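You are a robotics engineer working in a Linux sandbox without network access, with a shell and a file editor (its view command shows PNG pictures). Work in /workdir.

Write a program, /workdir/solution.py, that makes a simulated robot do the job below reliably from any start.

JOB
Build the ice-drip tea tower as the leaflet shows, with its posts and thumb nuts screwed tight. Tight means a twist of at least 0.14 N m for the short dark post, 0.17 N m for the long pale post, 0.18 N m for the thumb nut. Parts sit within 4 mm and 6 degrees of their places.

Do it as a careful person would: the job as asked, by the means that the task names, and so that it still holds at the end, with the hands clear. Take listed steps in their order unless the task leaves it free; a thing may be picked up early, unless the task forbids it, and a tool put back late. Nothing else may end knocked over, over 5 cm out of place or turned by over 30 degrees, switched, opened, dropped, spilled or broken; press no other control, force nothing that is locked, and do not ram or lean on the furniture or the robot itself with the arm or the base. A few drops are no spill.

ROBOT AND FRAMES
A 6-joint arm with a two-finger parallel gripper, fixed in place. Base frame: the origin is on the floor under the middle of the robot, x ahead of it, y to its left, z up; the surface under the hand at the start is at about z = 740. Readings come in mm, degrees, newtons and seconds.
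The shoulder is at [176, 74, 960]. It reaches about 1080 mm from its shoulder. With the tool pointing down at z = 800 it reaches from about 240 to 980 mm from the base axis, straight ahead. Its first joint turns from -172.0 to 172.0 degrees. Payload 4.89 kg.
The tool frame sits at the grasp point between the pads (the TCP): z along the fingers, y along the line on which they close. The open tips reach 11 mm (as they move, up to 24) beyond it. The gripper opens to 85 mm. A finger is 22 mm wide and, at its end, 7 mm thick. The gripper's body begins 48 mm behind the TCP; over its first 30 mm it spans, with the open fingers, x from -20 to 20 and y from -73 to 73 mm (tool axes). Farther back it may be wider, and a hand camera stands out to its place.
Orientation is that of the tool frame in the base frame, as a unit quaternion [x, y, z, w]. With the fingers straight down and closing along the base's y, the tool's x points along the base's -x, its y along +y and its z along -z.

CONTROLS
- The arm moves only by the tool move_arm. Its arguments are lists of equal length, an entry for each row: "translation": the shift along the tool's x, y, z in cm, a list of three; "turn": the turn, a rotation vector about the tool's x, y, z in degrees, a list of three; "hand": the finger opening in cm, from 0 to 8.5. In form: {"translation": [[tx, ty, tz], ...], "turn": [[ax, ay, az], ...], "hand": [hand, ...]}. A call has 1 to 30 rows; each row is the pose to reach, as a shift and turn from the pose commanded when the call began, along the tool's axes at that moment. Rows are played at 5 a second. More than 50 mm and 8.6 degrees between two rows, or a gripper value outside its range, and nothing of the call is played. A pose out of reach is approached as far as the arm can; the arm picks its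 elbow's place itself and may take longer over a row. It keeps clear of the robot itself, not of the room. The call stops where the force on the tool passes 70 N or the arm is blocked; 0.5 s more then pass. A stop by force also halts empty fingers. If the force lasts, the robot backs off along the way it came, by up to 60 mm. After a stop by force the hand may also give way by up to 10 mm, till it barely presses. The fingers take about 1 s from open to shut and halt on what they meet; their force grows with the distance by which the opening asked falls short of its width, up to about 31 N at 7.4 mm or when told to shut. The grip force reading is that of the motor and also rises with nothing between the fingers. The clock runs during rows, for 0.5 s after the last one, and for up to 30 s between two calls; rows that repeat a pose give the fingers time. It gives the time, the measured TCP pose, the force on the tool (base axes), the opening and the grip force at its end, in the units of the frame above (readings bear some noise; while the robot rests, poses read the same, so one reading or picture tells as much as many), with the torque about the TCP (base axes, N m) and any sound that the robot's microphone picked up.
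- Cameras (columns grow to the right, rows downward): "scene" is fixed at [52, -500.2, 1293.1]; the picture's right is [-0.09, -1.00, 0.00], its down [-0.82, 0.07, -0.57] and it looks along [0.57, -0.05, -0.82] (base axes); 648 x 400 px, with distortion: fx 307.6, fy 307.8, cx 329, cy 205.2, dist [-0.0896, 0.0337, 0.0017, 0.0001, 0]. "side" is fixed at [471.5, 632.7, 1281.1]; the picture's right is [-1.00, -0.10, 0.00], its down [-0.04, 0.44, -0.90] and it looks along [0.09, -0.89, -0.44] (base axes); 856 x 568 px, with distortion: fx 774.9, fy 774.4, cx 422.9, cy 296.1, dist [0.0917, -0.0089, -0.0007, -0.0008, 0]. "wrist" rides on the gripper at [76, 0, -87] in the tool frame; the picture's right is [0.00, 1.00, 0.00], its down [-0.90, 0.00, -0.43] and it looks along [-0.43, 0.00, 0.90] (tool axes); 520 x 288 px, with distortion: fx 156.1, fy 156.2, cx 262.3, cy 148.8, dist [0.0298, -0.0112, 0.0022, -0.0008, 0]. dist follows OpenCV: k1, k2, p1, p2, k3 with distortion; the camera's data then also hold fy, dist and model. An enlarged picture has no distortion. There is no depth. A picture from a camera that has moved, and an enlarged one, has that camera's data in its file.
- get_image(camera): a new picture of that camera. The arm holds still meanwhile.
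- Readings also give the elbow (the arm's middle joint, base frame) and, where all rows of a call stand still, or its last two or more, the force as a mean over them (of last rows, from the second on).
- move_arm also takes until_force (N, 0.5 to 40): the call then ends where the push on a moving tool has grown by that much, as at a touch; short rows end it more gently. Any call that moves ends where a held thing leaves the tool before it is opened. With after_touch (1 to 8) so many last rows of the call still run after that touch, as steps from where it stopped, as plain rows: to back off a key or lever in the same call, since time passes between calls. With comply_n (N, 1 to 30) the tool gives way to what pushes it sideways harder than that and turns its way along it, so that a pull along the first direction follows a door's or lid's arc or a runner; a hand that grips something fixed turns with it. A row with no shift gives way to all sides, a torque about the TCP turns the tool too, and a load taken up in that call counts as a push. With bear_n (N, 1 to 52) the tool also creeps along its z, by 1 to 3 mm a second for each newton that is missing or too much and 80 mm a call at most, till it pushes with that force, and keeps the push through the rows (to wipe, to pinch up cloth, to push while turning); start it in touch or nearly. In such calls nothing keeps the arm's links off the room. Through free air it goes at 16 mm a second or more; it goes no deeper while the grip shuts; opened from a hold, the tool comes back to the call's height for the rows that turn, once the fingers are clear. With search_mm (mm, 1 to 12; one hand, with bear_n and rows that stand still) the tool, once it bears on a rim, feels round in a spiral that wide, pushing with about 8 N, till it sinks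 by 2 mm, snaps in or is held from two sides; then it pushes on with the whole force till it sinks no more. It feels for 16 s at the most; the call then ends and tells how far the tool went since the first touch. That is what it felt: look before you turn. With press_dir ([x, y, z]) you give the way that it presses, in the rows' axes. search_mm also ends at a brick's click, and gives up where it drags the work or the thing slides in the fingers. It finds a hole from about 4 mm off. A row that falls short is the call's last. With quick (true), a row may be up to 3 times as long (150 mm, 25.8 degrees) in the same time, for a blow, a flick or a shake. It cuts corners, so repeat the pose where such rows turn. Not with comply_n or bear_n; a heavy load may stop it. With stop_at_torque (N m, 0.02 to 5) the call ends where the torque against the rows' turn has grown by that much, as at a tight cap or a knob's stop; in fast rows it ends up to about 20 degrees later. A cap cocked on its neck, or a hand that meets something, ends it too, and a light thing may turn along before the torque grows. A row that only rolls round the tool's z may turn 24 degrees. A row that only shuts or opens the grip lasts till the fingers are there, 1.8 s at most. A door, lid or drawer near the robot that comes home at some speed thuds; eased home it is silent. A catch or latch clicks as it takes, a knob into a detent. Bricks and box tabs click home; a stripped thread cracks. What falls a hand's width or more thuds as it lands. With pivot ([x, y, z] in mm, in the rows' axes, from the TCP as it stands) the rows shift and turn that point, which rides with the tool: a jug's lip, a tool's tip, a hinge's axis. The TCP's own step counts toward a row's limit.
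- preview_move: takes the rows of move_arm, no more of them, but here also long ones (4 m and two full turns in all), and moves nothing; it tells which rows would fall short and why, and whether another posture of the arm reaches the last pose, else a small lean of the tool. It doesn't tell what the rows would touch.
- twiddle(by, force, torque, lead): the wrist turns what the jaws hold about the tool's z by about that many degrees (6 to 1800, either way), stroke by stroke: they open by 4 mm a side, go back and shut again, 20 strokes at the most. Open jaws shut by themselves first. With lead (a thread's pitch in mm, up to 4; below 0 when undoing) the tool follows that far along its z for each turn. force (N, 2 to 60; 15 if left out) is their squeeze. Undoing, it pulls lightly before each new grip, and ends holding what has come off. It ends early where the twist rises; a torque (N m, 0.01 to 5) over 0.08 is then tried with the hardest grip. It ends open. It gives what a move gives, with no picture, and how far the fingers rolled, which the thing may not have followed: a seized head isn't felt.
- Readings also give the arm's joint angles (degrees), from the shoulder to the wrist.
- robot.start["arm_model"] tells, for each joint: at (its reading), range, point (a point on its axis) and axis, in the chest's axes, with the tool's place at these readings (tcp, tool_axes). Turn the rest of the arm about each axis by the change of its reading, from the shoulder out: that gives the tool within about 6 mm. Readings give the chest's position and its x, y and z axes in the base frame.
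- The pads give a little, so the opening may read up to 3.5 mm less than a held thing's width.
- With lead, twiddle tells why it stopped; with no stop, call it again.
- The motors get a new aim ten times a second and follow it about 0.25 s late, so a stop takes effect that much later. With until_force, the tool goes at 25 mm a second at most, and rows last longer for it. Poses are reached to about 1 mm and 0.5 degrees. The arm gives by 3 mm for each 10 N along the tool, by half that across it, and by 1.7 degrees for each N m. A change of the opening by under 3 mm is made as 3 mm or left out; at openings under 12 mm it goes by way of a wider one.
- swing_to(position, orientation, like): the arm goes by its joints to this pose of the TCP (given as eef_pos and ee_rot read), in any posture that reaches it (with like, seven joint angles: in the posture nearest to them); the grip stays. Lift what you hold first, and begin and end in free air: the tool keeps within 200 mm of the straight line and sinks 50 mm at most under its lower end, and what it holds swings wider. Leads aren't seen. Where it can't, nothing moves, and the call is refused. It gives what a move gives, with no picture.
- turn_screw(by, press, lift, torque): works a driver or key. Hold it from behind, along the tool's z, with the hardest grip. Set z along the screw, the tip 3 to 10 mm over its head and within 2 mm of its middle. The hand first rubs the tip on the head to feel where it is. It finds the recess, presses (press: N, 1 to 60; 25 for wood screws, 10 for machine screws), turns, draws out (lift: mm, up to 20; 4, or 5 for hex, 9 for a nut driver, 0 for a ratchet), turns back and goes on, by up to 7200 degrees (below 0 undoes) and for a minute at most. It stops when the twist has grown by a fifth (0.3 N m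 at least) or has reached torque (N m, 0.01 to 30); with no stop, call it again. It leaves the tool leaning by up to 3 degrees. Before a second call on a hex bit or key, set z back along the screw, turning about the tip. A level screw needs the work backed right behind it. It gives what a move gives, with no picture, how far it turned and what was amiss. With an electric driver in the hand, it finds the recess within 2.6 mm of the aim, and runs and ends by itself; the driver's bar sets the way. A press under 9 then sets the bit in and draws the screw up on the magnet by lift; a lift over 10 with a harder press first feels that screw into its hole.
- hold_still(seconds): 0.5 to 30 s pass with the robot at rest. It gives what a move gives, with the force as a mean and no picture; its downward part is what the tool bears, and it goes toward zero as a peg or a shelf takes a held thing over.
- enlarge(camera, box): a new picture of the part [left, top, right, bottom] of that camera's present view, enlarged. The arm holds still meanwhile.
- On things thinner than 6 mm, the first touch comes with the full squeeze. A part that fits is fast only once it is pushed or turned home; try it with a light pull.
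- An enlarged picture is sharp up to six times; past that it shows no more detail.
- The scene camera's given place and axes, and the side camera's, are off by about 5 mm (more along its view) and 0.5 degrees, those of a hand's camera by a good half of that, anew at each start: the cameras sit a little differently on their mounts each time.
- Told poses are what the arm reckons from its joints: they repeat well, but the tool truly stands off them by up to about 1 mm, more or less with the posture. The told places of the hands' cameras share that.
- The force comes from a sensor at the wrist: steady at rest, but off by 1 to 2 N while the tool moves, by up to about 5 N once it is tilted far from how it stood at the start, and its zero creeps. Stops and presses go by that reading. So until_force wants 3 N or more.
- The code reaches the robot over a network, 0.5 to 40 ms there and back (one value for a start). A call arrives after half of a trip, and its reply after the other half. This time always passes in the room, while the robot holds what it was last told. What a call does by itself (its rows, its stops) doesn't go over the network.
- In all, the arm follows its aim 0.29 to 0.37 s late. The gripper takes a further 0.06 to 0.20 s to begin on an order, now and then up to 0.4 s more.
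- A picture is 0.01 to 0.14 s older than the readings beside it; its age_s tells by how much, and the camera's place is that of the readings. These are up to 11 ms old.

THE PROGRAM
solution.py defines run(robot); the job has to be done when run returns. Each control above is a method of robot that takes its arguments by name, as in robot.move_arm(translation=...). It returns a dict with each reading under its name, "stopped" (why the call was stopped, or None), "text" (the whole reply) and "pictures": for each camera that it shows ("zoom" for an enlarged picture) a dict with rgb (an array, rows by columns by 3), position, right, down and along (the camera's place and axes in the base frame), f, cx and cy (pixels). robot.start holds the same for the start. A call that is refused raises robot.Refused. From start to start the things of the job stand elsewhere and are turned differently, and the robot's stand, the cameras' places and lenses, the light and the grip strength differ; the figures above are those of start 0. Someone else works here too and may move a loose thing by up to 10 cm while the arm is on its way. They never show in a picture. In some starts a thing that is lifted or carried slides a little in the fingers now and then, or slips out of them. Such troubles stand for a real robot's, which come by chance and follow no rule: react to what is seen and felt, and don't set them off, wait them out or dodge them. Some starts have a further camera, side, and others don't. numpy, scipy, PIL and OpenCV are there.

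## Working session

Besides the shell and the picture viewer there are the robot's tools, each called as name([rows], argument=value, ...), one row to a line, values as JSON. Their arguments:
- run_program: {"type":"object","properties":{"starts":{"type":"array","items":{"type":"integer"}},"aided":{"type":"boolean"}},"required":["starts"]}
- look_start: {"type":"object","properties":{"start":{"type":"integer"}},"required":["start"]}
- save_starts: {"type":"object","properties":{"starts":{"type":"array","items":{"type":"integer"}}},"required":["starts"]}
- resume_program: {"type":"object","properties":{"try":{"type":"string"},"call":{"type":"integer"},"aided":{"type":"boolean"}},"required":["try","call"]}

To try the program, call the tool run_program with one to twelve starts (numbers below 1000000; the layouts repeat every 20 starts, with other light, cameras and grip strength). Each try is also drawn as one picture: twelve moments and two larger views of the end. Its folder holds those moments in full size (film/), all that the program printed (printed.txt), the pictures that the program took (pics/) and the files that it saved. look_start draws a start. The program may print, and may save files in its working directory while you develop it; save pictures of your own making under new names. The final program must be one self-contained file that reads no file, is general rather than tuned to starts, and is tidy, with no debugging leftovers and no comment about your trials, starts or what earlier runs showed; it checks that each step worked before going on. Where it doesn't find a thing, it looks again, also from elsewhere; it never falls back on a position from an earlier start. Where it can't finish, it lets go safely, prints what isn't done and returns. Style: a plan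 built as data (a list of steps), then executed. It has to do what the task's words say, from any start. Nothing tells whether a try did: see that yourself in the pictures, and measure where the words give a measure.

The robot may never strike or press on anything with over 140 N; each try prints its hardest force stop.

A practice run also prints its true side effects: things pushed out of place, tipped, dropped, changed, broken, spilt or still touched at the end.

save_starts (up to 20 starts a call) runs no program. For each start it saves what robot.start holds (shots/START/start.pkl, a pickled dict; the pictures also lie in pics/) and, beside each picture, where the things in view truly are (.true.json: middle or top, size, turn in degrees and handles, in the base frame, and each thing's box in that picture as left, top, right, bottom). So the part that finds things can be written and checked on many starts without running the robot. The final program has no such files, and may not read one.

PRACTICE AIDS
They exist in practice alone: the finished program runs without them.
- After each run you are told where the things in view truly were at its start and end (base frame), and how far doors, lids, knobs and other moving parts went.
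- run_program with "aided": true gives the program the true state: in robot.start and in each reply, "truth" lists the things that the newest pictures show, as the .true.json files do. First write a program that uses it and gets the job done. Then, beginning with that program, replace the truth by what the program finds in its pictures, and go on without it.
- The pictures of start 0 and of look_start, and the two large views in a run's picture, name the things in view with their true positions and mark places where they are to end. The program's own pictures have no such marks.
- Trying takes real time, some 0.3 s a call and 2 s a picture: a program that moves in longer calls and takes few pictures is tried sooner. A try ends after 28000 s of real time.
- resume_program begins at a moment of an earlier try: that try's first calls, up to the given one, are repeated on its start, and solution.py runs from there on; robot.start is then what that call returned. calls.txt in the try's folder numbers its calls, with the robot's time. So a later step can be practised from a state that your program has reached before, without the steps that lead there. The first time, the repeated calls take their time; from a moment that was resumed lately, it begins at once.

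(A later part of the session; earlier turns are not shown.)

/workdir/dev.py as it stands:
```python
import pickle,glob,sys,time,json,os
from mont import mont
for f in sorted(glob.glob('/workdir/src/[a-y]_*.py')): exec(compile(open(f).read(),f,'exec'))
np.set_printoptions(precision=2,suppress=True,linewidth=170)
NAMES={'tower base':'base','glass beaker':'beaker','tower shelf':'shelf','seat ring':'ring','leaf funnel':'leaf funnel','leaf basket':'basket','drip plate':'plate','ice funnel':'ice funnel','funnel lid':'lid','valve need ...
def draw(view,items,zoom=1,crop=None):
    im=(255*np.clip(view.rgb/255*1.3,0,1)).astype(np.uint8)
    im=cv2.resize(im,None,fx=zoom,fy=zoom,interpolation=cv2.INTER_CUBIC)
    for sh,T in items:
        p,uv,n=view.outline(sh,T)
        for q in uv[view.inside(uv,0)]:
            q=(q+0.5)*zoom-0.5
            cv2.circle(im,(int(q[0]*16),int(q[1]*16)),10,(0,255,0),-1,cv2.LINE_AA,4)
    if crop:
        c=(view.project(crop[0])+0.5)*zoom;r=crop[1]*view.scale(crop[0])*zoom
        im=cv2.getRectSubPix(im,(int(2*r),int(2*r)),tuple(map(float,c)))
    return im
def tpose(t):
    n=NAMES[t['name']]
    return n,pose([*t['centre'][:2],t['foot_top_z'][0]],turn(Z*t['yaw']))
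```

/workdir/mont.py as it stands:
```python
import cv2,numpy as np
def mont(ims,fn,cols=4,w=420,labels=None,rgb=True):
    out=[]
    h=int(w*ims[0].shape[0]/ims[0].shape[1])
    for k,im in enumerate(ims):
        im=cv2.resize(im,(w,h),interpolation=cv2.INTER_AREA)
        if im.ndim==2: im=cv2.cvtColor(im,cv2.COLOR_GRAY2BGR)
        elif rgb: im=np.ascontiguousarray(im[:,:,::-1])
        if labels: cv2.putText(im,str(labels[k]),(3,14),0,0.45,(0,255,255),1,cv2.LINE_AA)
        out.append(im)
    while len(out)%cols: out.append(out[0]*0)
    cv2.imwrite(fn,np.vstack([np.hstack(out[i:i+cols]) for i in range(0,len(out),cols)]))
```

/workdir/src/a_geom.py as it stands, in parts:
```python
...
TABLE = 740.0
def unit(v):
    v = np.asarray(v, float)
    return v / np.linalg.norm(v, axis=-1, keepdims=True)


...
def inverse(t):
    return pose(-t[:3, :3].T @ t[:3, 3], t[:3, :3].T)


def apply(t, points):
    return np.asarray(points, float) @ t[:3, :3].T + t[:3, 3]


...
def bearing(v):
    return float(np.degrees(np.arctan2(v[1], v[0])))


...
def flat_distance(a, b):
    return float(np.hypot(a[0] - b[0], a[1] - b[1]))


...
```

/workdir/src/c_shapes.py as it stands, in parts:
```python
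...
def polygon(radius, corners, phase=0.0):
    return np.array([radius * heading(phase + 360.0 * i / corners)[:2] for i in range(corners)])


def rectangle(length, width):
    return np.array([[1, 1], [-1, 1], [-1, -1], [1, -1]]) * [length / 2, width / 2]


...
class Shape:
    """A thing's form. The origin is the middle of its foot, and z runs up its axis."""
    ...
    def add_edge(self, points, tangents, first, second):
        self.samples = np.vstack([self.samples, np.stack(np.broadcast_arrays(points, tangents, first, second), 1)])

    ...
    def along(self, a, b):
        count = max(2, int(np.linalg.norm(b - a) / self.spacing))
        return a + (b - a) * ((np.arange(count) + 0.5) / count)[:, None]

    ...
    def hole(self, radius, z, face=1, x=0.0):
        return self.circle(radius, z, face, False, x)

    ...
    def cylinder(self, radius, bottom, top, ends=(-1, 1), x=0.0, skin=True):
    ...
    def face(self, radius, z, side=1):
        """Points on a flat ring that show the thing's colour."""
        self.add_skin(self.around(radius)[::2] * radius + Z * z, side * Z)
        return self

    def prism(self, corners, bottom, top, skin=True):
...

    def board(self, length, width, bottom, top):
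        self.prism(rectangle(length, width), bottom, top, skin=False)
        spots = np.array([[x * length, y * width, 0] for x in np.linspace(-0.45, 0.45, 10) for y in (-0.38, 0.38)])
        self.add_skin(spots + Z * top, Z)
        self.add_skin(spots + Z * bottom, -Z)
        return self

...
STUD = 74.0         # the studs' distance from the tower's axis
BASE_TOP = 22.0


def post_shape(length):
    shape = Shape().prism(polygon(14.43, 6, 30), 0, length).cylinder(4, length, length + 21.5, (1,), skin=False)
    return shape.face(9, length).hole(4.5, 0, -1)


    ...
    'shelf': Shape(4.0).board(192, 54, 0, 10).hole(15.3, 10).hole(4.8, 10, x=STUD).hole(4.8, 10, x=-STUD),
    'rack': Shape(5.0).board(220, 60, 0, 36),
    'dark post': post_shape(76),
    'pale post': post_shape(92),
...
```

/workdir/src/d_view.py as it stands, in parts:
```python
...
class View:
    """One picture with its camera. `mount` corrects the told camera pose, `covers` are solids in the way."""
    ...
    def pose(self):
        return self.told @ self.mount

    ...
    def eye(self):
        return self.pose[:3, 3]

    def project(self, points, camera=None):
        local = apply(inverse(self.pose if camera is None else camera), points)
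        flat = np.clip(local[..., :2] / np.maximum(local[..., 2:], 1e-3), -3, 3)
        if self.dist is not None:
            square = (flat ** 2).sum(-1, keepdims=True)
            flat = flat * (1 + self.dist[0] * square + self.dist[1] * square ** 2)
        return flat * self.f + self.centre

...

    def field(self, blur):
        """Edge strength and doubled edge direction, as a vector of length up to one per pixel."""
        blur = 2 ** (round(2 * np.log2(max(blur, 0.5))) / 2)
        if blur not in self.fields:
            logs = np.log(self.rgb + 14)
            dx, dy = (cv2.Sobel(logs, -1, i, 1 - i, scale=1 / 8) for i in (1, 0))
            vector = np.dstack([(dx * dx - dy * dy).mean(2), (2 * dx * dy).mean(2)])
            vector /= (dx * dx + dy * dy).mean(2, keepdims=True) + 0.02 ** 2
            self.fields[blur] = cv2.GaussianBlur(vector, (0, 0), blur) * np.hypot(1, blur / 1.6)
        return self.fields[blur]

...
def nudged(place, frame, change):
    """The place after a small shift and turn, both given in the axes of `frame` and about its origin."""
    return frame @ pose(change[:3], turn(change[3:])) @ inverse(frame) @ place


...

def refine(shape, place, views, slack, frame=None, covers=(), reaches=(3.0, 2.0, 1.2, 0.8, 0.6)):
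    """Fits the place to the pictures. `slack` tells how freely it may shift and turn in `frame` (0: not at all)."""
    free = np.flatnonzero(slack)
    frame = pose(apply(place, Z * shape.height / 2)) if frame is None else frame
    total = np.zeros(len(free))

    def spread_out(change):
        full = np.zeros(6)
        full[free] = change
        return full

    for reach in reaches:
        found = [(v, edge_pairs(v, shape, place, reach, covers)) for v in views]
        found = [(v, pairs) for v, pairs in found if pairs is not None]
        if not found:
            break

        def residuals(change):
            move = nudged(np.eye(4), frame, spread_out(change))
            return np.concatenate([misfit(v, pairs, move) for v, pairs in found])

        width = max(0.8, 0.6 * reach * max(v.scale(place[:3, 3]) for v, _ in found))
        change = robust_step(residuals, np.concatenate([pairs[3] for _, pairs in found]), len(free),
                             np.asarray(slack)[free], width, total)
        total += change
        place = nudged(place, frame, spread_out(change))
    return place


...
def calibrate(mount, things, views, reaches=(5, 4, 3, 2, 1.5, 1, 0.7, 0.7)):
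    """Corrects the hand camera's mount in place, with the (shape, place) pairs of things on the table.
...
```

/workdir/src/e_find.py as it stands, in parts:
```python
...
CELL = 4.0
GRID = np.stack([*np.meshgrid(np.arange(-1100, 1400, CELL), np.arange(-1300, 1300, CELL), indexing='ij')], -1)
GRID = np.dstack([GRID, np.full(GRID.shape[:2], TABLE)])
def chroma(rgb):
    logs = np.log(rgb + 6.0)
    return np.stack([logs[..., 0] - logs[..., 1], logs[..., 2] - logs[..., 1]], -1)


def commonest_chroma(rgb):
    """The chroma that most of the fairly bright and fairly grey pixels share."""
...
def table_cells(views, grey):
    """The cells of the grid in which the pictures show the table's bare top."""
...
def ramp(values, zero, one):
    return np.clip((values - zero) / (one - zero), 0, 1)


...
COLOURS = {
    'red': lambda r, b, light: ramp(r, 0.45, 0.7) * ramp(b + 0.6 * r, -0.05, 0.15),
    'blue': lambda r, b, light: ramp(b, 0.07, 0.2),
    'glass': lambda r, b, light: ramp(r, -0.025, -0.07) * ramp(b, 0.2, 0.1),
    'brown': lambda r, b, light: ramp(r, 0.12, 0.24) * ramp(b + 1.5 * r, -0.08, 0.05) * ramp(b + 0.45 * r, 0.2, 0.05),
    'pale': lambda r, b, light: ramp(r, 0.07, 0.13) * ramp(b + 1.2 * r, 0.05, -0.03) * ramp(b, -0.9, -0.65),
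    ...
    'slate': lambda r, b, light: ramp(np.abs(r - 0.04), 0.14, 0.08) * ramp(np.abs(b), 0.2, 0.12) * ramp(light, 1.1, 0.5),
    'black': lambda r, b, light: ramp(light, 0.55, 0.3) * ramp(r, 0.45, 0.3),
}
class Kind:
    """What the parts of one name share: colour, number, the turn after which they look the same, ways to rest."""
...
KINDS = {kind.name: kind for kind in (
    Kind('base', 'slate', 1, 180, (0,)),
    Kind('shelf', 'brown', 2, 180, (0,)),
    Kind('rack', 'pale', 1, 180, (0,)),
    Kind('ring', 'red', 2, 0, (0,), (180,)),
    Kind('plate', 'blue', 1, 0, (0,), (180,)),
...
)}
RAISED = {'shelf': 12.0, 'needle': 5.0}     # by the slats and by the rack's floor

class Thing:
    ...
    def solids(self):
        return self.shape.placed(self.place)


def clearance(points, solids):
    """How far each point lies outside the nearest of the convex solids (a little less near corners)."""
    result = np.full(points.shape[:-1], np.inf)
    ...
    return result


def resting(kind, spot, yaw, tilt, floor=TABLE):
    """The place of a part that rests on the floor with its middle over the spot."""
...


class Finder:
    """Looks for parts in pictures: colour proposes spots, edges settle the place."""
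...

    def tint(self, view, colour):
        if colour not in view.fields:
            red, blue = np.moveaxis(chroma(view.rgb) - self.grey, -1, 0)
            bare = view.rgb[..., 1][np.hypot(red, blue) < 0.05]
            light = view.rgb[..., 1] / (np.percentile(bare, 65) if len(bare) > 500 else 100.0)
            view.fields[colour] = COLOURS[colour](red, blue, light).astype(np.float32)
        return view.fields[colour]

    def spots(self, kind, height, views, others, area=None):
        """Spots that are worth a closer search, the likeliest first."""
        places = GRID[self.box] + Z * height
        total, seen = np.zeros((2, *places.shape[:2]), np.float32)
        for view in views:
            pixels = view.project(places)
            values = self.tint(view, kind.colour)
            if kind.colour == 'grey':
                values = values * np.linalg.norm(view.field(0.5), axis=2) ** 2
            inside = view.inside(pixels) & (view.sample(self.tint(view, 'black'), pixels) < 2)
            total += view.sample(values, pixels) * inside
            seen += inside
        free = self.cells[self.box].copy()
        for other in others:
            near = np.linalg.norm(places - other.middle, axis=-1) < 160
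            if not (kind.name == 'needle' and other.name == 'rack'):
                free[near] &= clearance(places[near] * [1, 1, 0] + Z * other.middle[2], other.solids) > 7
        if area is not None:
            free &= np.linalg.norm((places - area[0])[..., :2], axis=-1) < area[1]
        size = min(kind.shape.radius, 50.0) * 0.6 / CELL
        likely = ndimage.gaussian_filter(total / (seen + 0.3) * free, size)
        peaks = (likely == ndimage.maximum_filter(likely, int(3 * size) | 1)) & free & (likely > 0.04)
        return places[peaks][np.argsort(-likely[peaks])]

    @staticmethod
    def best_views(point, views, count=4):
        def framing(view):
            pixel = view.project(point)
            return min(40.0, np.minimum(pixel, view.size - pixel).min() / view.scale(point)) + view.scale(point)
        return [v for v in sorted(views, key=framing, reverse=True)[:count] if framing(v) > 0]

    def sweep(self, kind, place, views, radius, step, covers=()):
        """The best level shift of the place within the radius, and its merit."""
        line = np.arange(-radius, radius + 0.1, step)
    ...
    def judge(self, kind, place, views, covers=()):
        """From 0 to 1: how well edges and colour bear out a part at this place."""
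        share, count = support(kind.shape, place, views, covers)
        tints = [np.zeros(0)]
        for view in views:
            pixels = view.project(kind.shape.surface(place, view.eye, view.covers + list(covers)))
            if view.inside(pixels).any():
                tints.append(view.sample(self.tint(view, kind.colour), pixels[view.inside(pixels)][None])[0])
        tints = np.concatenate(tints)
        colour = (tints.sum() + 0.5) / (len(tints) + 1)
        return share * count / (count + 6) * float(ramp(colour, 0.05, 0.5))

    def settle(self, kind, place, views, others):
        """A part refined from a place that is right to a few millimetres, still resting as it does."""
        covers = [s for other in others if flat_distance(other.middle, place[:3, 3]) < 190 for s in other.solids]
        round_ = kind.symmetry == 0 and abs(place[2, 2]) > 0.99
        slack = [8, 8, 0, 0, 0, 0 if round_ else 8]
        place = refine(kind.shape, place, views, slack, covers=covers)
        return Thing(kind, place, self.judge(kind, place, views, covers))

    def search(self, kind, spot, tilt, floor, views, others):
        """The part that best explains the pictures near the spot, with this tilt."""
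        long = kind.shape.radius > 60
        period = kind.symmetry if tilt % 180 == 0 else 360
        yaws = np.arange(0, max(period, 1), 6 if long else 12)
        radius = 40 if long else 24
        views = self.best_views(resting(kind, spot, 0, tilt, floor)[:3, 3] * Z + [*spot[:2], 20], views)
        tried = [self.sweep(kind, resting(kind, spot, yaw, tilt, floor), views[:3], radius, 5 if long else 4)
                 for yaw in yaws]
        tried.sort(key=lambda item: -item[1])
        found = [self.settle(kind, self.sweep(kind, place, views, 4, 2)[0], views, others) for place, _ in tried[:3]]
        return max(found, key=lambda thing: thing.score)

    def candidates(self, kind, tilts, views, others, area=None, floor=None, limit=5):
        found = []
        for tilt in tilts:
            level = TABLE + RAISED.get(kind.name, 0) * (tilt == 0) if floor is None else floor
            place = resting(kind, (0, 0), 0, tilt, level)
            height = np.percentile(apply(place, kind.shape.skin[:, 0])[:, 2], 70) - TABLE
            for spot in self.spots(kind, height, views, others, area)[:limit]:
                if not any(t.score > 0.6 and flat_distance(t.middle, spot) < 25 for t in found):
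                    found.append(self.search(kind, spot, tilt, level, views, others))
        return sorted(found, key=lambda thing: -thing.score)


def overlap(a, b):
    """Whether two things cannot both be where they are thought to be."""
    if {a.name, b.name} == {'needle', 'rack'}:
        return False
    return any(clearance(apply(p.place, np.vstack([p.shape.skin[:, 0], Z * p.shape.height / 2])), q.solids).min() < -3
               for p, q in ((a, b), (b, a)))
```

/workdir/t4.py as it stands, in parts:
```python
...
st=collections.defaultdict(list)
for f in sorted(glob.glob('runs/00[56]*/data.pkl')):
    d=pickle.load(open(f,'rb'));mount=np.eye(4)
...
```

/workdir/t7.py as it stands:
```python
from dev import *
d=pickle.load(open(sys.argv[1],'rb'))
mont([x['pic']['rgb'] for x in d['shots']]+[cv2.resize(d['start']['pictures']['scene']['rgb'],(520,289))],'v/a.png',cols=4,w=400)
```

View /workdir/v/a.png

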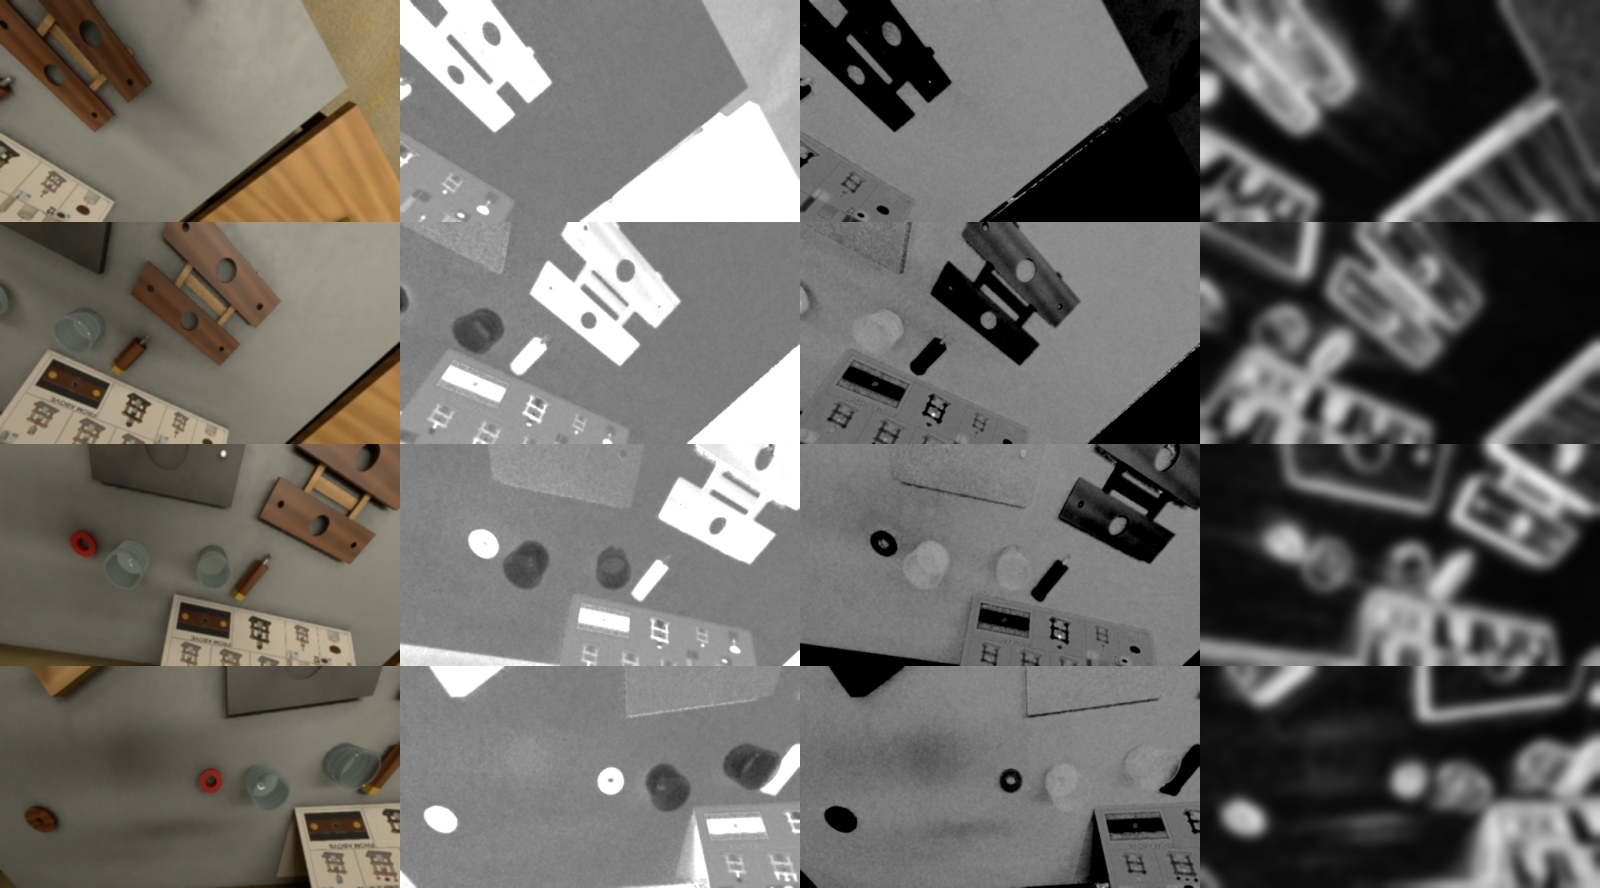

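```bash
cd /workdir; python3 - <<'E'
import re
s=open('src/c_shapes.py').read()
s=s.replace("""    'rack': Shape(5.0).board(220, 60, 0, 36),
""","""    'rack': Shape(5.0).board(230, 68, 0, 32).hole(9, 32, x=-15).hole(9, 32, x=75),
    'leaflet': Shape(8.0).board(300, 420, 0, 2, rows=8),
""")
s=s.replace("""    def board(self, length, width, bottom, top):
        self.prism(rectangle(length, width), bottom, top, skin=False)
        spots = np.array([[x * length, y * width, 0] for x in np.linspace(-0.45, 0.45, 10) for y in (-0.38, 0.38)])
""","""    def board(self, length, width, bottom, top, rows=2):
        self.prism(rectangle(length, width), bottom, top, skin=False)
        spots = np.array([[x * length, y * width, 0]
                          for x in np.linspace(-0.45, 0.45, 10) for y in np.linspace(-0.4, 0.4, rows)])
""")
open('src/c_shapes.py','w').write(s)
s=open('src/e_find.py').read()
s=s.replace("""    Kind('shelf', 'brown', 2, 180, (0,)),
    Kind('rack', 'pale', 1, 180, (0,)),
""","""    Kind('rack', 'pale', 1, 360, (0,)),
    Kind('shelf', 'brown', 2, 180, (0,)),
    Kind('leaflet', 'print', 1, 360, (60,)),
""")
s=s.replace("""    'black': lambda""","""    'print': lambda r, b, light: ramp(np.abs(r - 0.07), 0.09, 0.04) * ramp(np.abs(b + 0.07), 0.2, 0.12),
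    'black': lambda""")
a=s.index("    def tint(self");b=s.index("    @staticmethod\n    def best_views")
s=s[:a]+'''    def tint(self, view, colour):
        """How well each pixel of the view suits the colour."""
        if 'shades' not in view.fields:
            shades = chroma(view.rgb) - self.grey
            bare = (np.linalg.norm(shades, axis=2) < 0.06) & (view.rgb[..., 1] > 35)
            level = 100.0
            if bare.mean() > 0.15:
                shades, level = shades - np.median(shades[bare], axis=0), np.percentile(view.rgb[bare, 1], 65)
            view.fields['shades'] = shades[..., 0], shades[..., 1], view.rgb[..., 1] / level
        if colour not in view.fields:
            values = COLOURS[colour](*view.fields['shades']).astype(np.float32)
            if colour == 'print':
                busy = cv2.GaussianBlur(np.linalg.norm(view.field(0.5), axis=2), (0, 0), 8)
                values = np.minimum(1, 1.5 * cv2.GaussianBlur(values, (0, 0), 4)) * ramp(busy, 0.15, 0.35)
            view.fields[colour] = values.astype(np.float32)
        return view.fields[colour]

    def spots(self, kind, height, views, others, area=None):
        """Spots that are worth a closer search, the likeliest first."""
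        places = GRID[self.box] + Z * height
        free = self.cells[self.box].copy()
        if area is not None:
            free &= np.linalg.norm((places - area[0])[..., :2], axis=-1) < area[1]
        points = places[free]
        total, seen = np.zeros((2, len(points)))
        for view in views:
            pixels = view.project(points)
            values = self.tint(view, kind.colour) * ~view.claimed(others, kind)
            if kind.colour == 'grey':
                values = values * np.linalg.norm(view.field(0.5), axis=2) ** 2
            inside = view.inside(pixels)
            total[inside] += values[tuple(pixels[inside].round().astype(int).T[::-1])]
            seen += inside
        likely = np.zeros(free.shape)
        likely[free] = total / (seen + 0.3)
        size = min(kind.shape.radius, 50.0) * 0.6 / CELL
        likely = ndimage.gaussian_filter(likely, size)
        peaks = (likely == ndimage.maximum_filter(likely, int(3 * size) | 1)) & free & (likely > 0.03)
        return places[peaks][np.argsort(-likely[peaks])]

'''+s[b:]
a=s.index("    def settle(self")
s=s[:a]+'''    def settle(self, kind, place, views, others):
        """A part refined from a place that is right to a few millimetres, still resting as it does."""
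        covers = [s for other in others if flat_distance(other.middle, place[:3, 3]) < 120 + other.shape.radius
                  for s in other.solids]
        round_ = kind.symmetry == 0 and abs(place[2, 2]) > 0.99
        slack = [8, 8, 0, 0, 0, 0 if round_ else 8]
        coarse = (9.0, 6.0, 4.0) if kind.shape.radius > 200 else ()
        place = refine(kind.shape, place, views, slack, covers=covers, reaches=coarse + REACHES)
        return Thing(kind, place, self.judge(kind, place, views, covers))

    def search(self, kind, spot, tilt, floor, views, others):
        """The part that best explains the pictures near the spot, with this tilt."""
        size = kind.shape.radius
        radius, step, stride = (170, 14, 6) if size > 200 else (45, 5, 6) if size > 60 else (24, 4, 12)
        period = kind.symmetry if tilt % 180 == 0 else 360
        yaws = np.arange(0, max(period, 1), stride)
        if kind.name == 'leaflet':
            yaws = bearing(-spot) + np.arange(-60, 61, stride)
        views = self.best_views(np.array([*spot[:2], floor + 20]), views)
        tried = [self.sweep(kind, resting(kind, spot, yaw, tilt, floor), views[:3], radius, step) for yaw in yaws]
        tried.sort(key=lambda item: -item[1])
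        found = [self.settle(kind, self.sweep(kind, place, views, step, step / 2)[0], views, others)
                 for place, _ in tried[:3]]
        return max(found, key=lambda thing: thing.score)

    def candidates(self, kind, tilts, views, others, area=None, floor=None, limit=4, enough=1):
        """Places where a part of this kind may be, the best first."""
        found = []
        for tilt in tilts:
            level = TABLE + RAISED.get(kind.name, 0) * (tilt == 0) if floor is None else floor
            place = resting(kind, (0, 0), 0, tilt, level)
            height = min(np.percentile(apply(place, kind.shape.skin[:, 0])[:, 2], 70), level + 90) - TABLE
            for spot in self.spots(kind, height, views, others, area)[:limit]:
                sure = [t for t in found if t.score > SURE]
                if len(sure) < enough and not any(flat_distance(t.middle, spot) < 25 for t in sure):
                    thing = self.search(kind, spot, tilt, level, views, others)
                    if not any(overlap(thing, other) for other in others + sure):
                        found.append(thing)
        return sorted(found, key=lambda thing: -thing.score)

    def inventory(self, views, things, kinds, least):
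        """Adds to the things what the pictures show of these kinds. Returns the doubtful candidates."""
        doubtful = []
        for kind in kinds:
            while lacking := kind.count - sum(t.kind is kind for t in things):
                found = self.candidates(kind, kind.tilts, views, things, enough=lacking)
                if not found or found[0].score < least:
                    doubtful += found[:lacking + 1]
                    break
                for thing in found[:lacking]:
                    if thing.score >= least and not any(overlap(thing, other) for other in things):
                        things.append(thing)
        return doubtful


def overlap(a, b):
    """Whether two things cannot both be where they are thought to be."""
    if {a.name, b.name} == {'needle', 'rack'}:
        return False
    return any(clearance(apply(p.place, np.vstack([p.shape.skin[:, 0], Z * p.shape.height * 0.7])), q.solids).min() < -2.5
               for p, q in ((a, b), (b, a)))
'''
s=s.replace("RAISED = {","SURE = 0.6      # a score above which no better candidate is sought\nRAISED = {")
open('src/e_find.py','w').write(s)
s=open('src/d_view.py').read()
s=s.replace("def refine(shape, place, views, slack, frame=None, covers=(), reaches=(3.0, 2.0, 1.2, 0.8, 0.6)):","REACHES = (3.0, 2.0, 1.2, 0.8, 0.6)\n\n\ndef refine(shape, place, views, slack, frame=None, covers=(), reaches=REACHES):")
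s=s.replace('''    def field(self, blur):''','''    def claimed(self, things, kind):
        """The pixels that known things take up, save for those that a part of this kind may stand in front of."""
        mask = np.zeros(self.rgb.shape[:2], np.uint8)
        for thing in things:
            if thing.kind.colour == kind.colour or kind.colour in ('grey', 'print') or thing.name == 'leaflet':
                corners = apply(thing.place, thing.shape.corners)
                if apply(inverse(self.pose), corners)[:, 2].min() > 20:
                    cv2.fillConvexPoly(mask, cv2.convexHull(self.project(corners).round().astype(np.int32)), 1)
        return cv2.dilate(mask, np.ones((7, 7), np.uint8)) > 0

    def field(self, blur):''')
open('src/d_view.py','w').write(s)
E
cat > t5.py <<'E'
from dev import *
for f in sys.argv[1:]:
    d=pickle.load(open(f,'rb'));mount=np.eye(4)
    views=[View(x['pic'],mount) for x in d['shots']]
    sv=[v for v,x in zip(views,d['shots']) if x['tag']=='survey']
    t0=time.time()
    g=commonest_chroma(np.vstack([v.rgb for v in sv]))
    cells=table_cells(sv,g)
    hull=cv2.convexHull(np.argwhere(cells)[:,::-1].astype(np.int32));table=cv2.fillConvexPoly(np.zeros(cells.shape,np.uint8),hull,1)>0
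    F=Finder(g,table);things=[]
    F.inventory(sv,things,[KINDS['base']],0.3)
    things[0].place=calibrate(mount,[(things[0].shape,things[0].place)],views)[0]
    F.inventory(views,things,KINDS.values(),0.45)
    n1=len(things)
    dbt=F.inventory(views,things,KINDS.values(),0.3)
    out=[]
    for n,k in KINDS.items():
        got=[t for t in things if t.kind is k]
        tr=[t for t in d['truth'] if NAMES[t['name']]==n]
        err=max([min([flat_distance(t['centre'],o.middle) for o in got]+[999]) for t in tr]+[0])
        out.append(n[:7].replace(' ','')+':'+','.join(f'{t.score:.2f}'[1:] for t in got)+('' if len(got)==k.count else ' MISSING')+(f' ERR{err:.1f}' if err>1.6 else ''))
    print(f[5:-9],round(time.time()-t0),n1,' '.join(out),[(t.name,round(t.score,2)) for t in dbt],flush=True)
    pickle.dump([(t.name,t.place,t.score) for t in things],open(f.replace('data.pkl','things.pkl'),'wb'))
    mont([draw(v,[(t.shape,t.place) for t in things],2) for v in sv[-11:-2]],'v/a_%s.png'%f[9:-9],cols=3,w=600)
E
(python3 t5.py runs/006_start{21,23,25,26,30,31,32}/data.pkl > /tmp/o1 2>&1 &  python3 t5.py runs/006_start{35,36,37,39}/data.pkl runs/005_start{0,6,12,15}/data.pkl > /tmp/o2 2>&1; wait); cat /tmp/o1 /tmp/o2
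```

```text
006_start21 9 19 base:.65 rack:.88 shelf:.75,.82 leaflet:.88 ring:.76,.75 ERR1.6 plate:.70 ERR1.7 darkpo:.68,.64 ERR2.2 lid:.78 palepo:.71,.66 ERR1.9 nut:.79,.76 ERR1.8 beaker:.52 icefun:.46 basket:.59 leaffu:.78 needle: MISSING ERR999.0 [('needle', 0.12), ('needle', 0.11)]
006_start23 13 14 base:.69 rack:.82 shelf:.71,.68 ERR1.8 leaflet:.87 ring:.79,.46 ERR6.3 plate:.68 darkpo:.67,.63 ERR20.5 lid:.74 ERR1.8 palepo: MISSING ERR999.0 nut:.78,.73 beaker: MISSING ERR999.0 icefun:.40 basket: MISSING ERR999.0 leaffu:.75 needle: MISSING ERR999.0 [('pale post', 0.07), ('pale post', 0.06), ('pale post', 0.06), ('beaker', 0.26), ('basket', 0.14), ('basket', 0.13), ('needle', 0.24), ('needle', 0.21)]
006_start25 9 18 base:.72 rack:.88 shelf:.77,.76 leaflet:.88 ring:.87,.84 plate:.86 ERR1.7 darkpo:.73,.66 ERR1.7 lid:.75 palepo:.70 MISSING nut:.82,.77 beaker:.59 icefun:.49 basket:.74 leaffu:.82 needle:.33 ERR264.6 [('pale post', 0.04), ('pale post', 0.02)]
006_start26 10 18 base:.69 rack:.86 shelf:.79,.82 leaflet:.90 ring:.82,.82 plate:.79 darkpo:.72,.57 lid:.77 palepo:.69,.66 nut:.84,.80 beaker:.54 icefun:.43 basket:.76 leaffu:.81 needle: MISSING ERR999.0 [('needle', 0.22), ('needle', 0.13)]
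006_start30 11 17 base:.74 rack:.85 shelf:.78,.76 leaflet:.85 ring:.72,.70 plate:.76 darkpo:.68,.57 lid:.73 ERR1.9 palepo: MISSING ERR999.0 nut:.80,.75 ERR1.6 beaker:.53 icefun:.48 basket:.62 leaffu:.79 needle: MISSING ERR999.0 [('pale post', 0.08), ('pale post', 0.03), ('pale post', 0.02), ('needle', 0.22), ('needle', 0.21)]
006_start31 8 17 base:.82 rack:.83 shelf:.85,.76 leaflet:.77 ring:.81,.75 plate:.84 ERR1.7 darkpo:.70,.66 lid:.85 ERR2.0 palepo: MISSING ERR999.0 nut:.85,.79 ERR1.7 beaker:.59 icefun:.54 basket:.71 ERR1.8 leaffu:.82 needle:.35 ERR373.8 [('pale post', 0.11), ('pale post', 0.11), ('pale post', 0.07)]
006_start32 8 17 base:.80 rack:.90 shelf:.74,.74 ERR3.0 leaflet:.89 ring:.83,.82 plate:.81 darkpo:.68,.60 ERR21.1 lid:.83 palepo:.60 MISSING nut:.82,.77 ERR1.9 beaker:.55 icefun:.42 ERR1.7 basket:.64 leaffu:.79 needle: MISSING ERR999.0 [('pale post', 0.15), ('pale post', 0.1), ('needle', 0.29), ('needle', 0.21)]
006_start35 12 18 base:.63 rack:.89 shelf:.76,.80 leaflet:.87 ring:.80,.74 plate:.71 darkpo:.71,.61 lid:.73 palepo:.71,.67 nut:.77,.74 beaker:.58 icefun:.43 basket:.63 leaffu:.54 needle: MISSING ERR999.0 [('needle', 0.09), ('needle', 0.09)]
006_start36 11 17 base:.61 rack:.88 shelf:.79,.78 leaflet:.89 ring:.80,.77 ERR1.8 plate:.73 darkpo:.71,.64 ERR2.3 lid:.76 palepo:.72 MISSING ERR232.2 nut:.78,.77 beaker:.53 icefun:.42 basket:.63 ERR2.3 leaffu:.79 ERR1.6 needle: MISSING ERR999.0 [('pale post', 0.1), ('pale post', 0.1), ('needle', 0.27), ('needle', 0.26)]
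006_start37 11 18 base:.81 rack:.87 shelf:.75,.79 ERR2.7 leaflet:.89 ring:.83,.82 ERR2.1 plate:.73 ERR2.2 darkpo:.63,.60 ERR3.9 lid:.72 ERR3.4 palepo:.68 MISSING ERR193.3 nut:.82,.81 beaker:.57 icefun:.49 ERR1.9 basket:.61 ERR2.8 leaffu:.60 ERR2.8 needle: MISSING ERR999.0 [('pale post', 0.14), ('pale post', 0.11), ('needle', 0.29), ('needle', 0.27)]
006_start39 13 16 base:.82 rack:.88 shelf:.74,.78 leaflet:.90 ring:.81,.79 plate:.74 darkpo:.66,.59 ERR2.3 lid:.72 ERR1.7 palepo: MISSING ERR999.0 nut:.80,.70 beaker:.51 icefun:.39 ERR2.3 basket:.73 leaffu:.76 needle:.35 ERR352.2 [('pale post', 0.04), ('pale post', 0.03), ('pale post', 0.03)]
005_start0 9 18 base:.76 rack:.85 shelf:.75,.74 leaflet:.88 ring:.80,.80 plate:.77 darkpo:.66,.62 ERR2.6 lid:.76 palepo:.67,.58 ERR1.9 nut:.80,.78 beaker:.49 icefun:.42 ERR2.2 basket:.66 ERR2.4 leaffu:.76 needle: MISSING ERR999.0 [('needle', 0.27), ('needle', 0.27)]
005_start6 8 18 base:.45 ERR1.9 rack:.81 shelf:.73,.70 ERR2.5 leaflet:.91 ring:.78,.74 plate:.65 darkpo:.62,.60 ERR2.5 lid:.73 ERR2.6 palepo:.66,.60 nut:.80,.70 ERR2.1 beaker:.47 ERR2.3 icefun:.44 ERR2.8 basket:.58 ERR2.1 leaffu:.74 ERR2.0 needle: MISSING ERR999.0 [('needle', 0.19), ('needle', 0.17)]
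005_start12 14 18 base:.53 rack:.87 shelf:.65,.70 leaflet:.83 ring:.76,.73 plate:.66 darkpo:.68,.62 ERR1.8 lid:.76 ERR2.6 palepo:.61,.57 nut:.80,.77 beaker:.48 icefun:.35 basket:.65 leaffu:.74 needle:.51 []
005_start15 10 20 base:.72 rack:.90 shelf:.85,.76 ERR2.1 leaflet:.50 ring:.82,.79 plate:.74 ERR2.1 darkpo:.72,.67 lid:.76 ERR1.7 palepo:.71,.67 ERR2.1 nut:.82,.78 beaker:.57 icefun:.47 basket:.62 ERR2.5 leaffu:.58 ERR2.3 needle:.59 ERR1.8 []
```

View /workdir/v/a_start23.png

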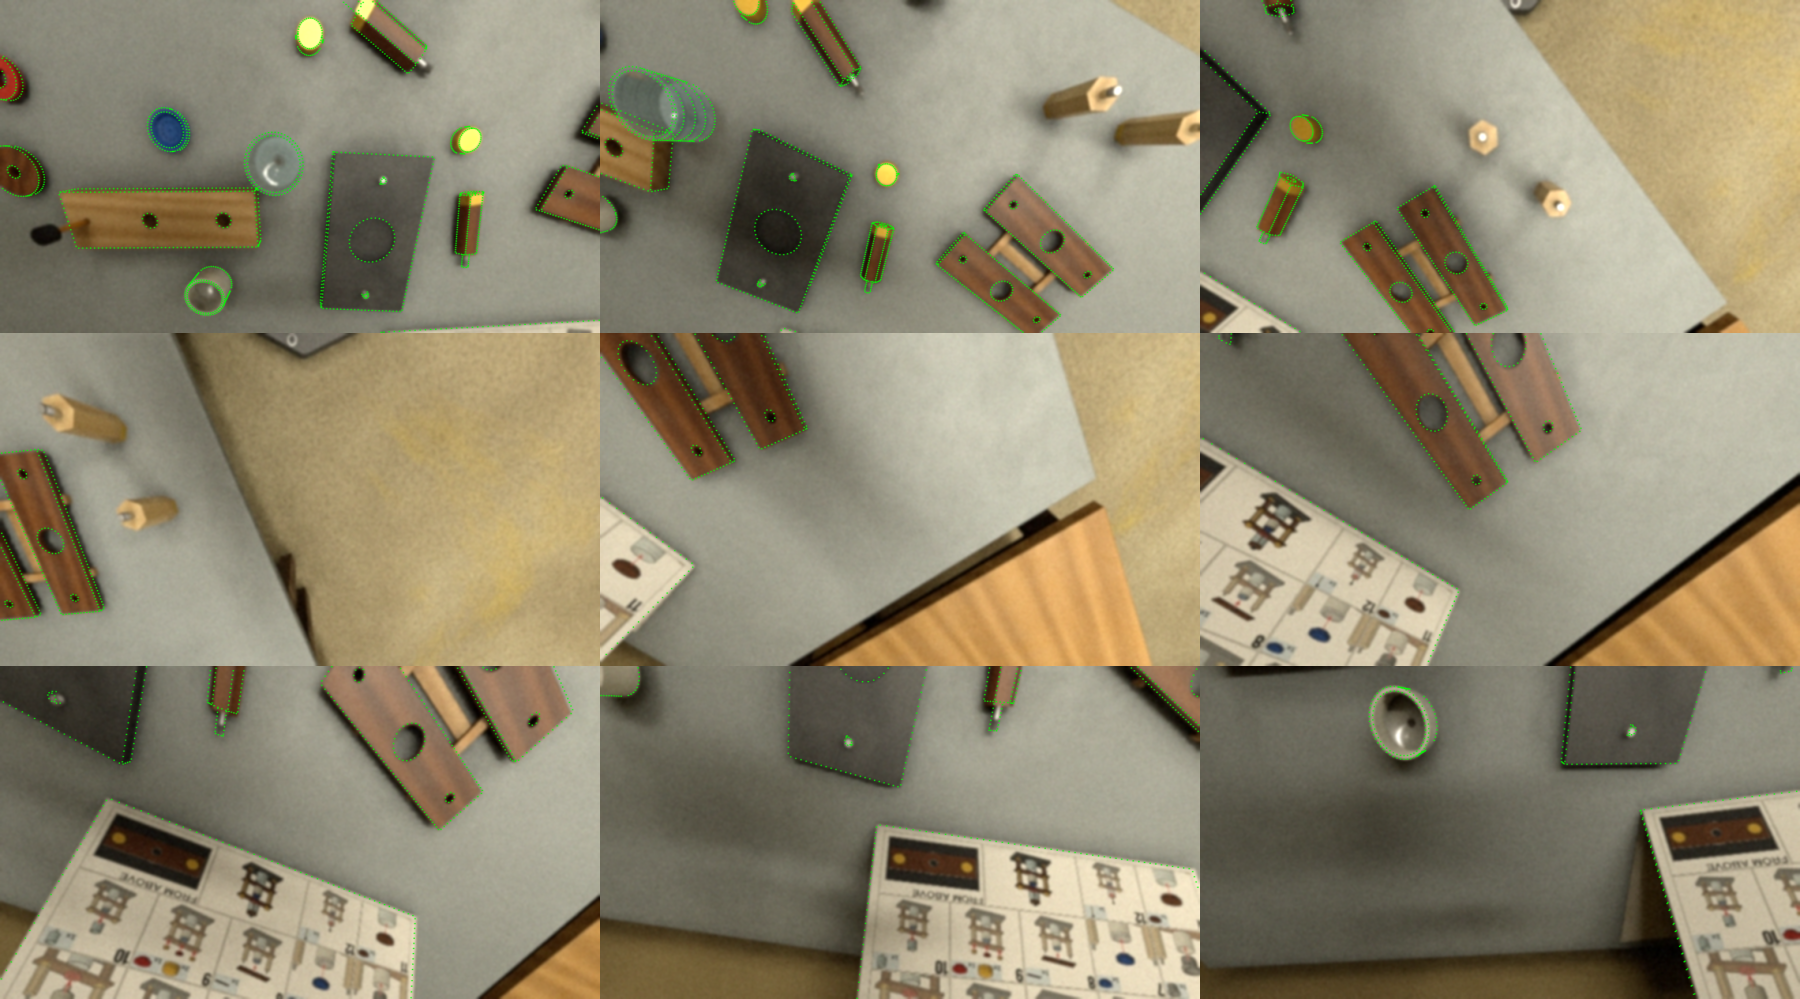

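```bash
cd /workdir; python3 - <<'E'
s=open('src/c_shapes.py').read()
s=s.replace("""    shape = Shape().prism(polygon(14.43, 6, 30), 0, length).cylinder(4, length, length + 21.5, (1,), skin=False)
    return shape.face(9, length).hole(4.5, 0, -1)
""","""    corners = polygon(14.43, 6, 30)
    shape = Shape().prism(corners, 0, length).cylinder(4, length, length + 21.5, (1,), skin=False)
    points = np.c_[corners, np.full(6, FOOT)]
    for a, b, normal in zip(points, np.roll(points, -1, 0), shape.solids[0][:, :3]):
        shape.add_edge(shape.along(a, b), unit(b - a), normal, normal)
    return shape.face(9, length).hole(4.5, 0, -1)
""")
s=s.replace("BASE_TOP = 22.0\n","BASE_TOP = 22.0\nFOOT = 11.0         # the length of a post's brass foot\n")
open('src/c_shapes.py','w').write(s)
s=open('src/e_find.py').read()
s=s.replace("""            inside = view.inside(pixels)
            total[inside] += values[tuple(pixels[inside].round().astype(int).T[::-1])]
""","""            inside = view.inside(pixels)
            behind = view.eye + (points[inside] - view.eye) * (view.eye[2] - TABLE) / (view.eye[2] - TABLE - height)
            weight = np.where(self.on_table(behind), 1.0, 0.15)
            total[inside] += weight * values[tuple(pixels[inside].round().astype(int).T[::-1])]
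""")
s=s.replace("""    def tint(self""","""    def on_table(self, points):
        cells = np.clip(((points - GRID[0, 0])[..., :2] / CELL).round().astype(int), 0, np.array(GRID.shape[:2]) - 1)
        return self.cells[cells[..., 0], cells[..., 1]]

    def tint(self""")
s=s.replace("""        likely = ndimage.gaussian_filter(likely, size)
""","""        likely = ndimage.gaussian_filter(likely, size) - 0.7 * ndimage.gaussian_filter(likely, 4 * size)
""").replace("(likely > 0.03)","(likely > 0.02)")
s=s.replace("""        found = [self.settle(kind, self.sweep(kind, place, views, step, step / 2)[0], views, others)
                 for place, _ in tried[:3]]
        return max(found, key=lambda thing: thing.score)
""","""        found = [self.settle(kind, self.sweep(kind, place, views, step, step / 2)[0], views, others)
                 for place, _ in tried[:3]]
        best = max(found, key=lambda thing: thing.score)
        if tilt == 90 or kind.name == 'rack':
            body = pose(apply(best.place, kind.shape.skin[:, 0]).mean(0))
            other = self.sweep(kind, nudged(best.place, body, [0, 0, 0, 0, 0, 180]), views, 12, 2)[0]
            best = max(best, self.settle(kind, other, views, others), key=lambda thing: thing.score)
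        return best
""")
s=s.replace("""        colour = (tints.sum() + 0.5) / (len(tints) + 1)
        return share * count / (count + 6) * float(ramp(colour, 0.05, 0.5))
""","""        colour = (tints.sum() + 0.5) / (len(tints) + 1)
        return share * count / (count + 6) * float(ramp(colour, 0.05, 0.5))
""")
open('src/e_find.py','w').write(s)
E
sed -i 's/if err>1.6/if err>3/' t5.py
cat > all5.sh <<'E'
(python3 t5.py runs/006_start{21,23,25,26,30,31,32}/data.pkl > /tmp/o1 2>&1 &  python3 t5.py runs/006_start{35,36,37,39}/data.pkl runs/005_start{0,6,12,15}/data.pkl > /tmp/o2 2>&1; wait); cat /tmp/o1 /tmp/o2
E
bash all5.sh
```

```text
006_start21 8 20 base:.69 rack:.88 shelf:.82,.76 leaflet:.88 ring:.76,.75 plate:.70 darkpo:.66,.63 lid:.78 palepo:.69,.63 nut:.80,.76 beaker:.52 icefun:.46 basket:.59 leaffu:.78 needle:.59 []
006_start23 13 16 base:.69 rack:.82 shelf:.71,.68 leaflet:.85 ring:.78,.45 ERR6.4 plate:.67 darkpo:.63,.62 lid:.74 palepo:.61,.59 nut:.78,.73 beaker: MISSING ERR999.0 icefun:.40 basket: MISSING ERR999.0 leaffu:.75 needle:.51 [('beaker', 0.26), ('basket', 0.13), ('basket', 0.12)]
006_start25 7 20 base:.72 rack:.88 shelf:.79,.76 leaflet:.88 ring:.87,.84 plate:.86 darkpo:.71,.65 lid:.75 palepo:.71,.68 nut:.81,.77 beaker:.59 icefun:.49 basket:.74 leaffu:.82 needle:.60 []
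006_start26 9 19 base:.62 rack:.86 shelf:.79,.82 leaflet:.89 ring:.82,.82 plate:.79 darkpo:.70,.61 lid:.77 palepo:.67,.64 nut:.84,.80 beaker:.54 icefun:.43 basket:.76 leaffu:.81 needle:.62 []
006_start30 12 20 base:.74 rack:.85 shelf:.78,.76 leaflet:.85 ring:.72,.70 plate:.76 darkpo:.67,.57 lid:.73 palepo:.66,.62 nut:.80,.75 beaker:.53 icefun:.48 basket:.62 leaffu:.79 needle:.63 []
006_start31 8 20 base:.82 rack:.83 shelf:.85,.76 leaflet:.87 ring:.82,.75 plate:.84 darkpo:.70,.65 lid:.85 palepo:.69,.68 nut:.85,.79 beaker:.59 icefun:.54 basket:.71 leaffu:.82 needle:.58 []
006_start32 9 19 base:.80 rack:.90 shelf:.74,.74 ERR3.0 leaflet:.89 ring:.84,.82 plate:.81 darkpo:.67,.65 lid:.83 palepo:.64,.59 nut:.82,.77 beaker:.56 icefun:.42 basket:.64 leaffu:.79 needle:.60 []
006_start35 12 19 base:.63 rack:.89 shelf:.76,.80 leaflet:.87 ring:.80,.75 plate:.71 darkpo:.69,.61 lid:.73 palepo:.68,.65 nut:.77,.74 beaker:.58 icefun:.43 basket:.63 leaffu:.53 needle:.60 []
006_start36 10 19 base:.62 rack:.88 shelf:.79,.78 leaflet:.88 ring:.80,.77 plate:.73 darkpo:.70,.63 lid:.77 palepo:.69,.63 nut:.78,.77 beaker:.54 icefun:.42 basket:.63 leaffu:.79 needle:.60 []
006_start37 9 20 base:.81 rack:.87 shelf:.78,.75 leaflet:.89 ring:.83,.83 plate:.73 darkpo:.63,.60 ERR3.7 lid:.72 ERR3.4 palepo:.66,.65 nut:.82,.81 beaker:.57 icefun:.48 basket:.61 leaffu:.60 needle:.54 []
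006_start39 16 19 base:.82 rack:.88 shelf:.74,.78 leaflet:.90 ring:.81,.79 plate:.74 darkpo:.67,.58 lid:.73 palepo:.67,.65 nut:.79,.70 beaker:.51 icefun:.39 basket:.73 leaffu:.76 needle:.60 []
005_start0 9 19 base:.76 rack:.86 shelf:.75,.75 leaflet:.86 ring:.80,.80 plate:.76 darkpo:.65,.61 lid:.76 palepo:.65,.56 nut:.80,.78 beaker:.49 icefun:.42 basket:.66 leaffu:.76 needle:.60 []
005_start6 9 19 base:.45 rack:.81 shelf:.72,.70 leaflet:.91 ring:.78,.74 plate:.65 darkpo:.61,.59 lid:.73 palepo:.64,.58 nut:.80,.71 beaker:.47 icefun:.44 basket:.58 leaffu:.74 needle:.57 []
005_start12 15 18 base:.51 rack:.86 shelf:.65,.70 leaflet:.83 ring:.76,.73 plate:.66 darkpo:.66,.61 lid:.76 palepo:.59,.55 nut:.80,.77 beaker:.48 icefun:.35 basket:.65 leaffu:.74 needle:.51 []
005_start15 13 19 base:.72 rack:.90 shelf:.84,.76 leaflet:.44 ring:.82,.79 plate:.74 darkpo:.72,.66 lid:.77 palepo:.69,.66 nut:.81,.78 beaker:.57 icefun:.47 basket:.62 leaffu:.57 needle:.59 []
```

```bash
cd /workdir; python3 - <<'E'
from dev import *
d=pickle.load(open('runs/006_start23/data.pkl','rb'))
for t in d['truth']: print(t['name'],t['centre'],round(flat_distance(t['centre'],[60,0])),round(bearing(np.array(t['centre'])-[60,0,0])))
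print([(round(flat_distance(x['aim'][:3,3],[60,0])),round(bearing(x['aim'][:3,3]-[60,0,0]))) for x in d['shots']])
E
python3 t7.py runs/006_start23/data.pkl
```

```text
tower base [560.0, -373.0, 757.0] 624 -37
glass beaker [230.0, -256.0, 773.0] 307 -56
tower shelf [708.0, -52.0, 757.0] 650 -5
seat ring [139.0, -540.0, 749.0] 546 -82
tower shelf [751.0, -131.0, 757.0] 703 -11
seat ring [173.0, -345.0, 749.0] 363 -72
leaf funnel [450.0, -562.0, 776.0] 684 -55
leaf basket [397.0, -106.0, 758.0] 353 -17
drip plate [297.0, -454.0, 748.0] 512 -62
ice funnel [409.0, -389.0, 786.0] 523 -48
funnel lid [193.0, -620.0, 748.0] 634 -78
valve needle [287.0, -604.0, 796.0] 645 -69
short dark post [644.0, -277.0, 752.0] 646 -25
long pale post [559.0, -10.0, 797.0] 499 -1
thumb nut [350.0, -280.0, 748.0] 403 -44
short dark post [417.0, -220.0, 752.0] 419 -32
[(580, -91), (580, -68), (580, -45), (580, -23), (580, 0), (580, 23), (760, 9), (760, -5), (760, -20), (760, -34), (760, -48), (760, -63), (760, -77), (624, -37), (650, -38), (624, -37), (639, -38)]
```

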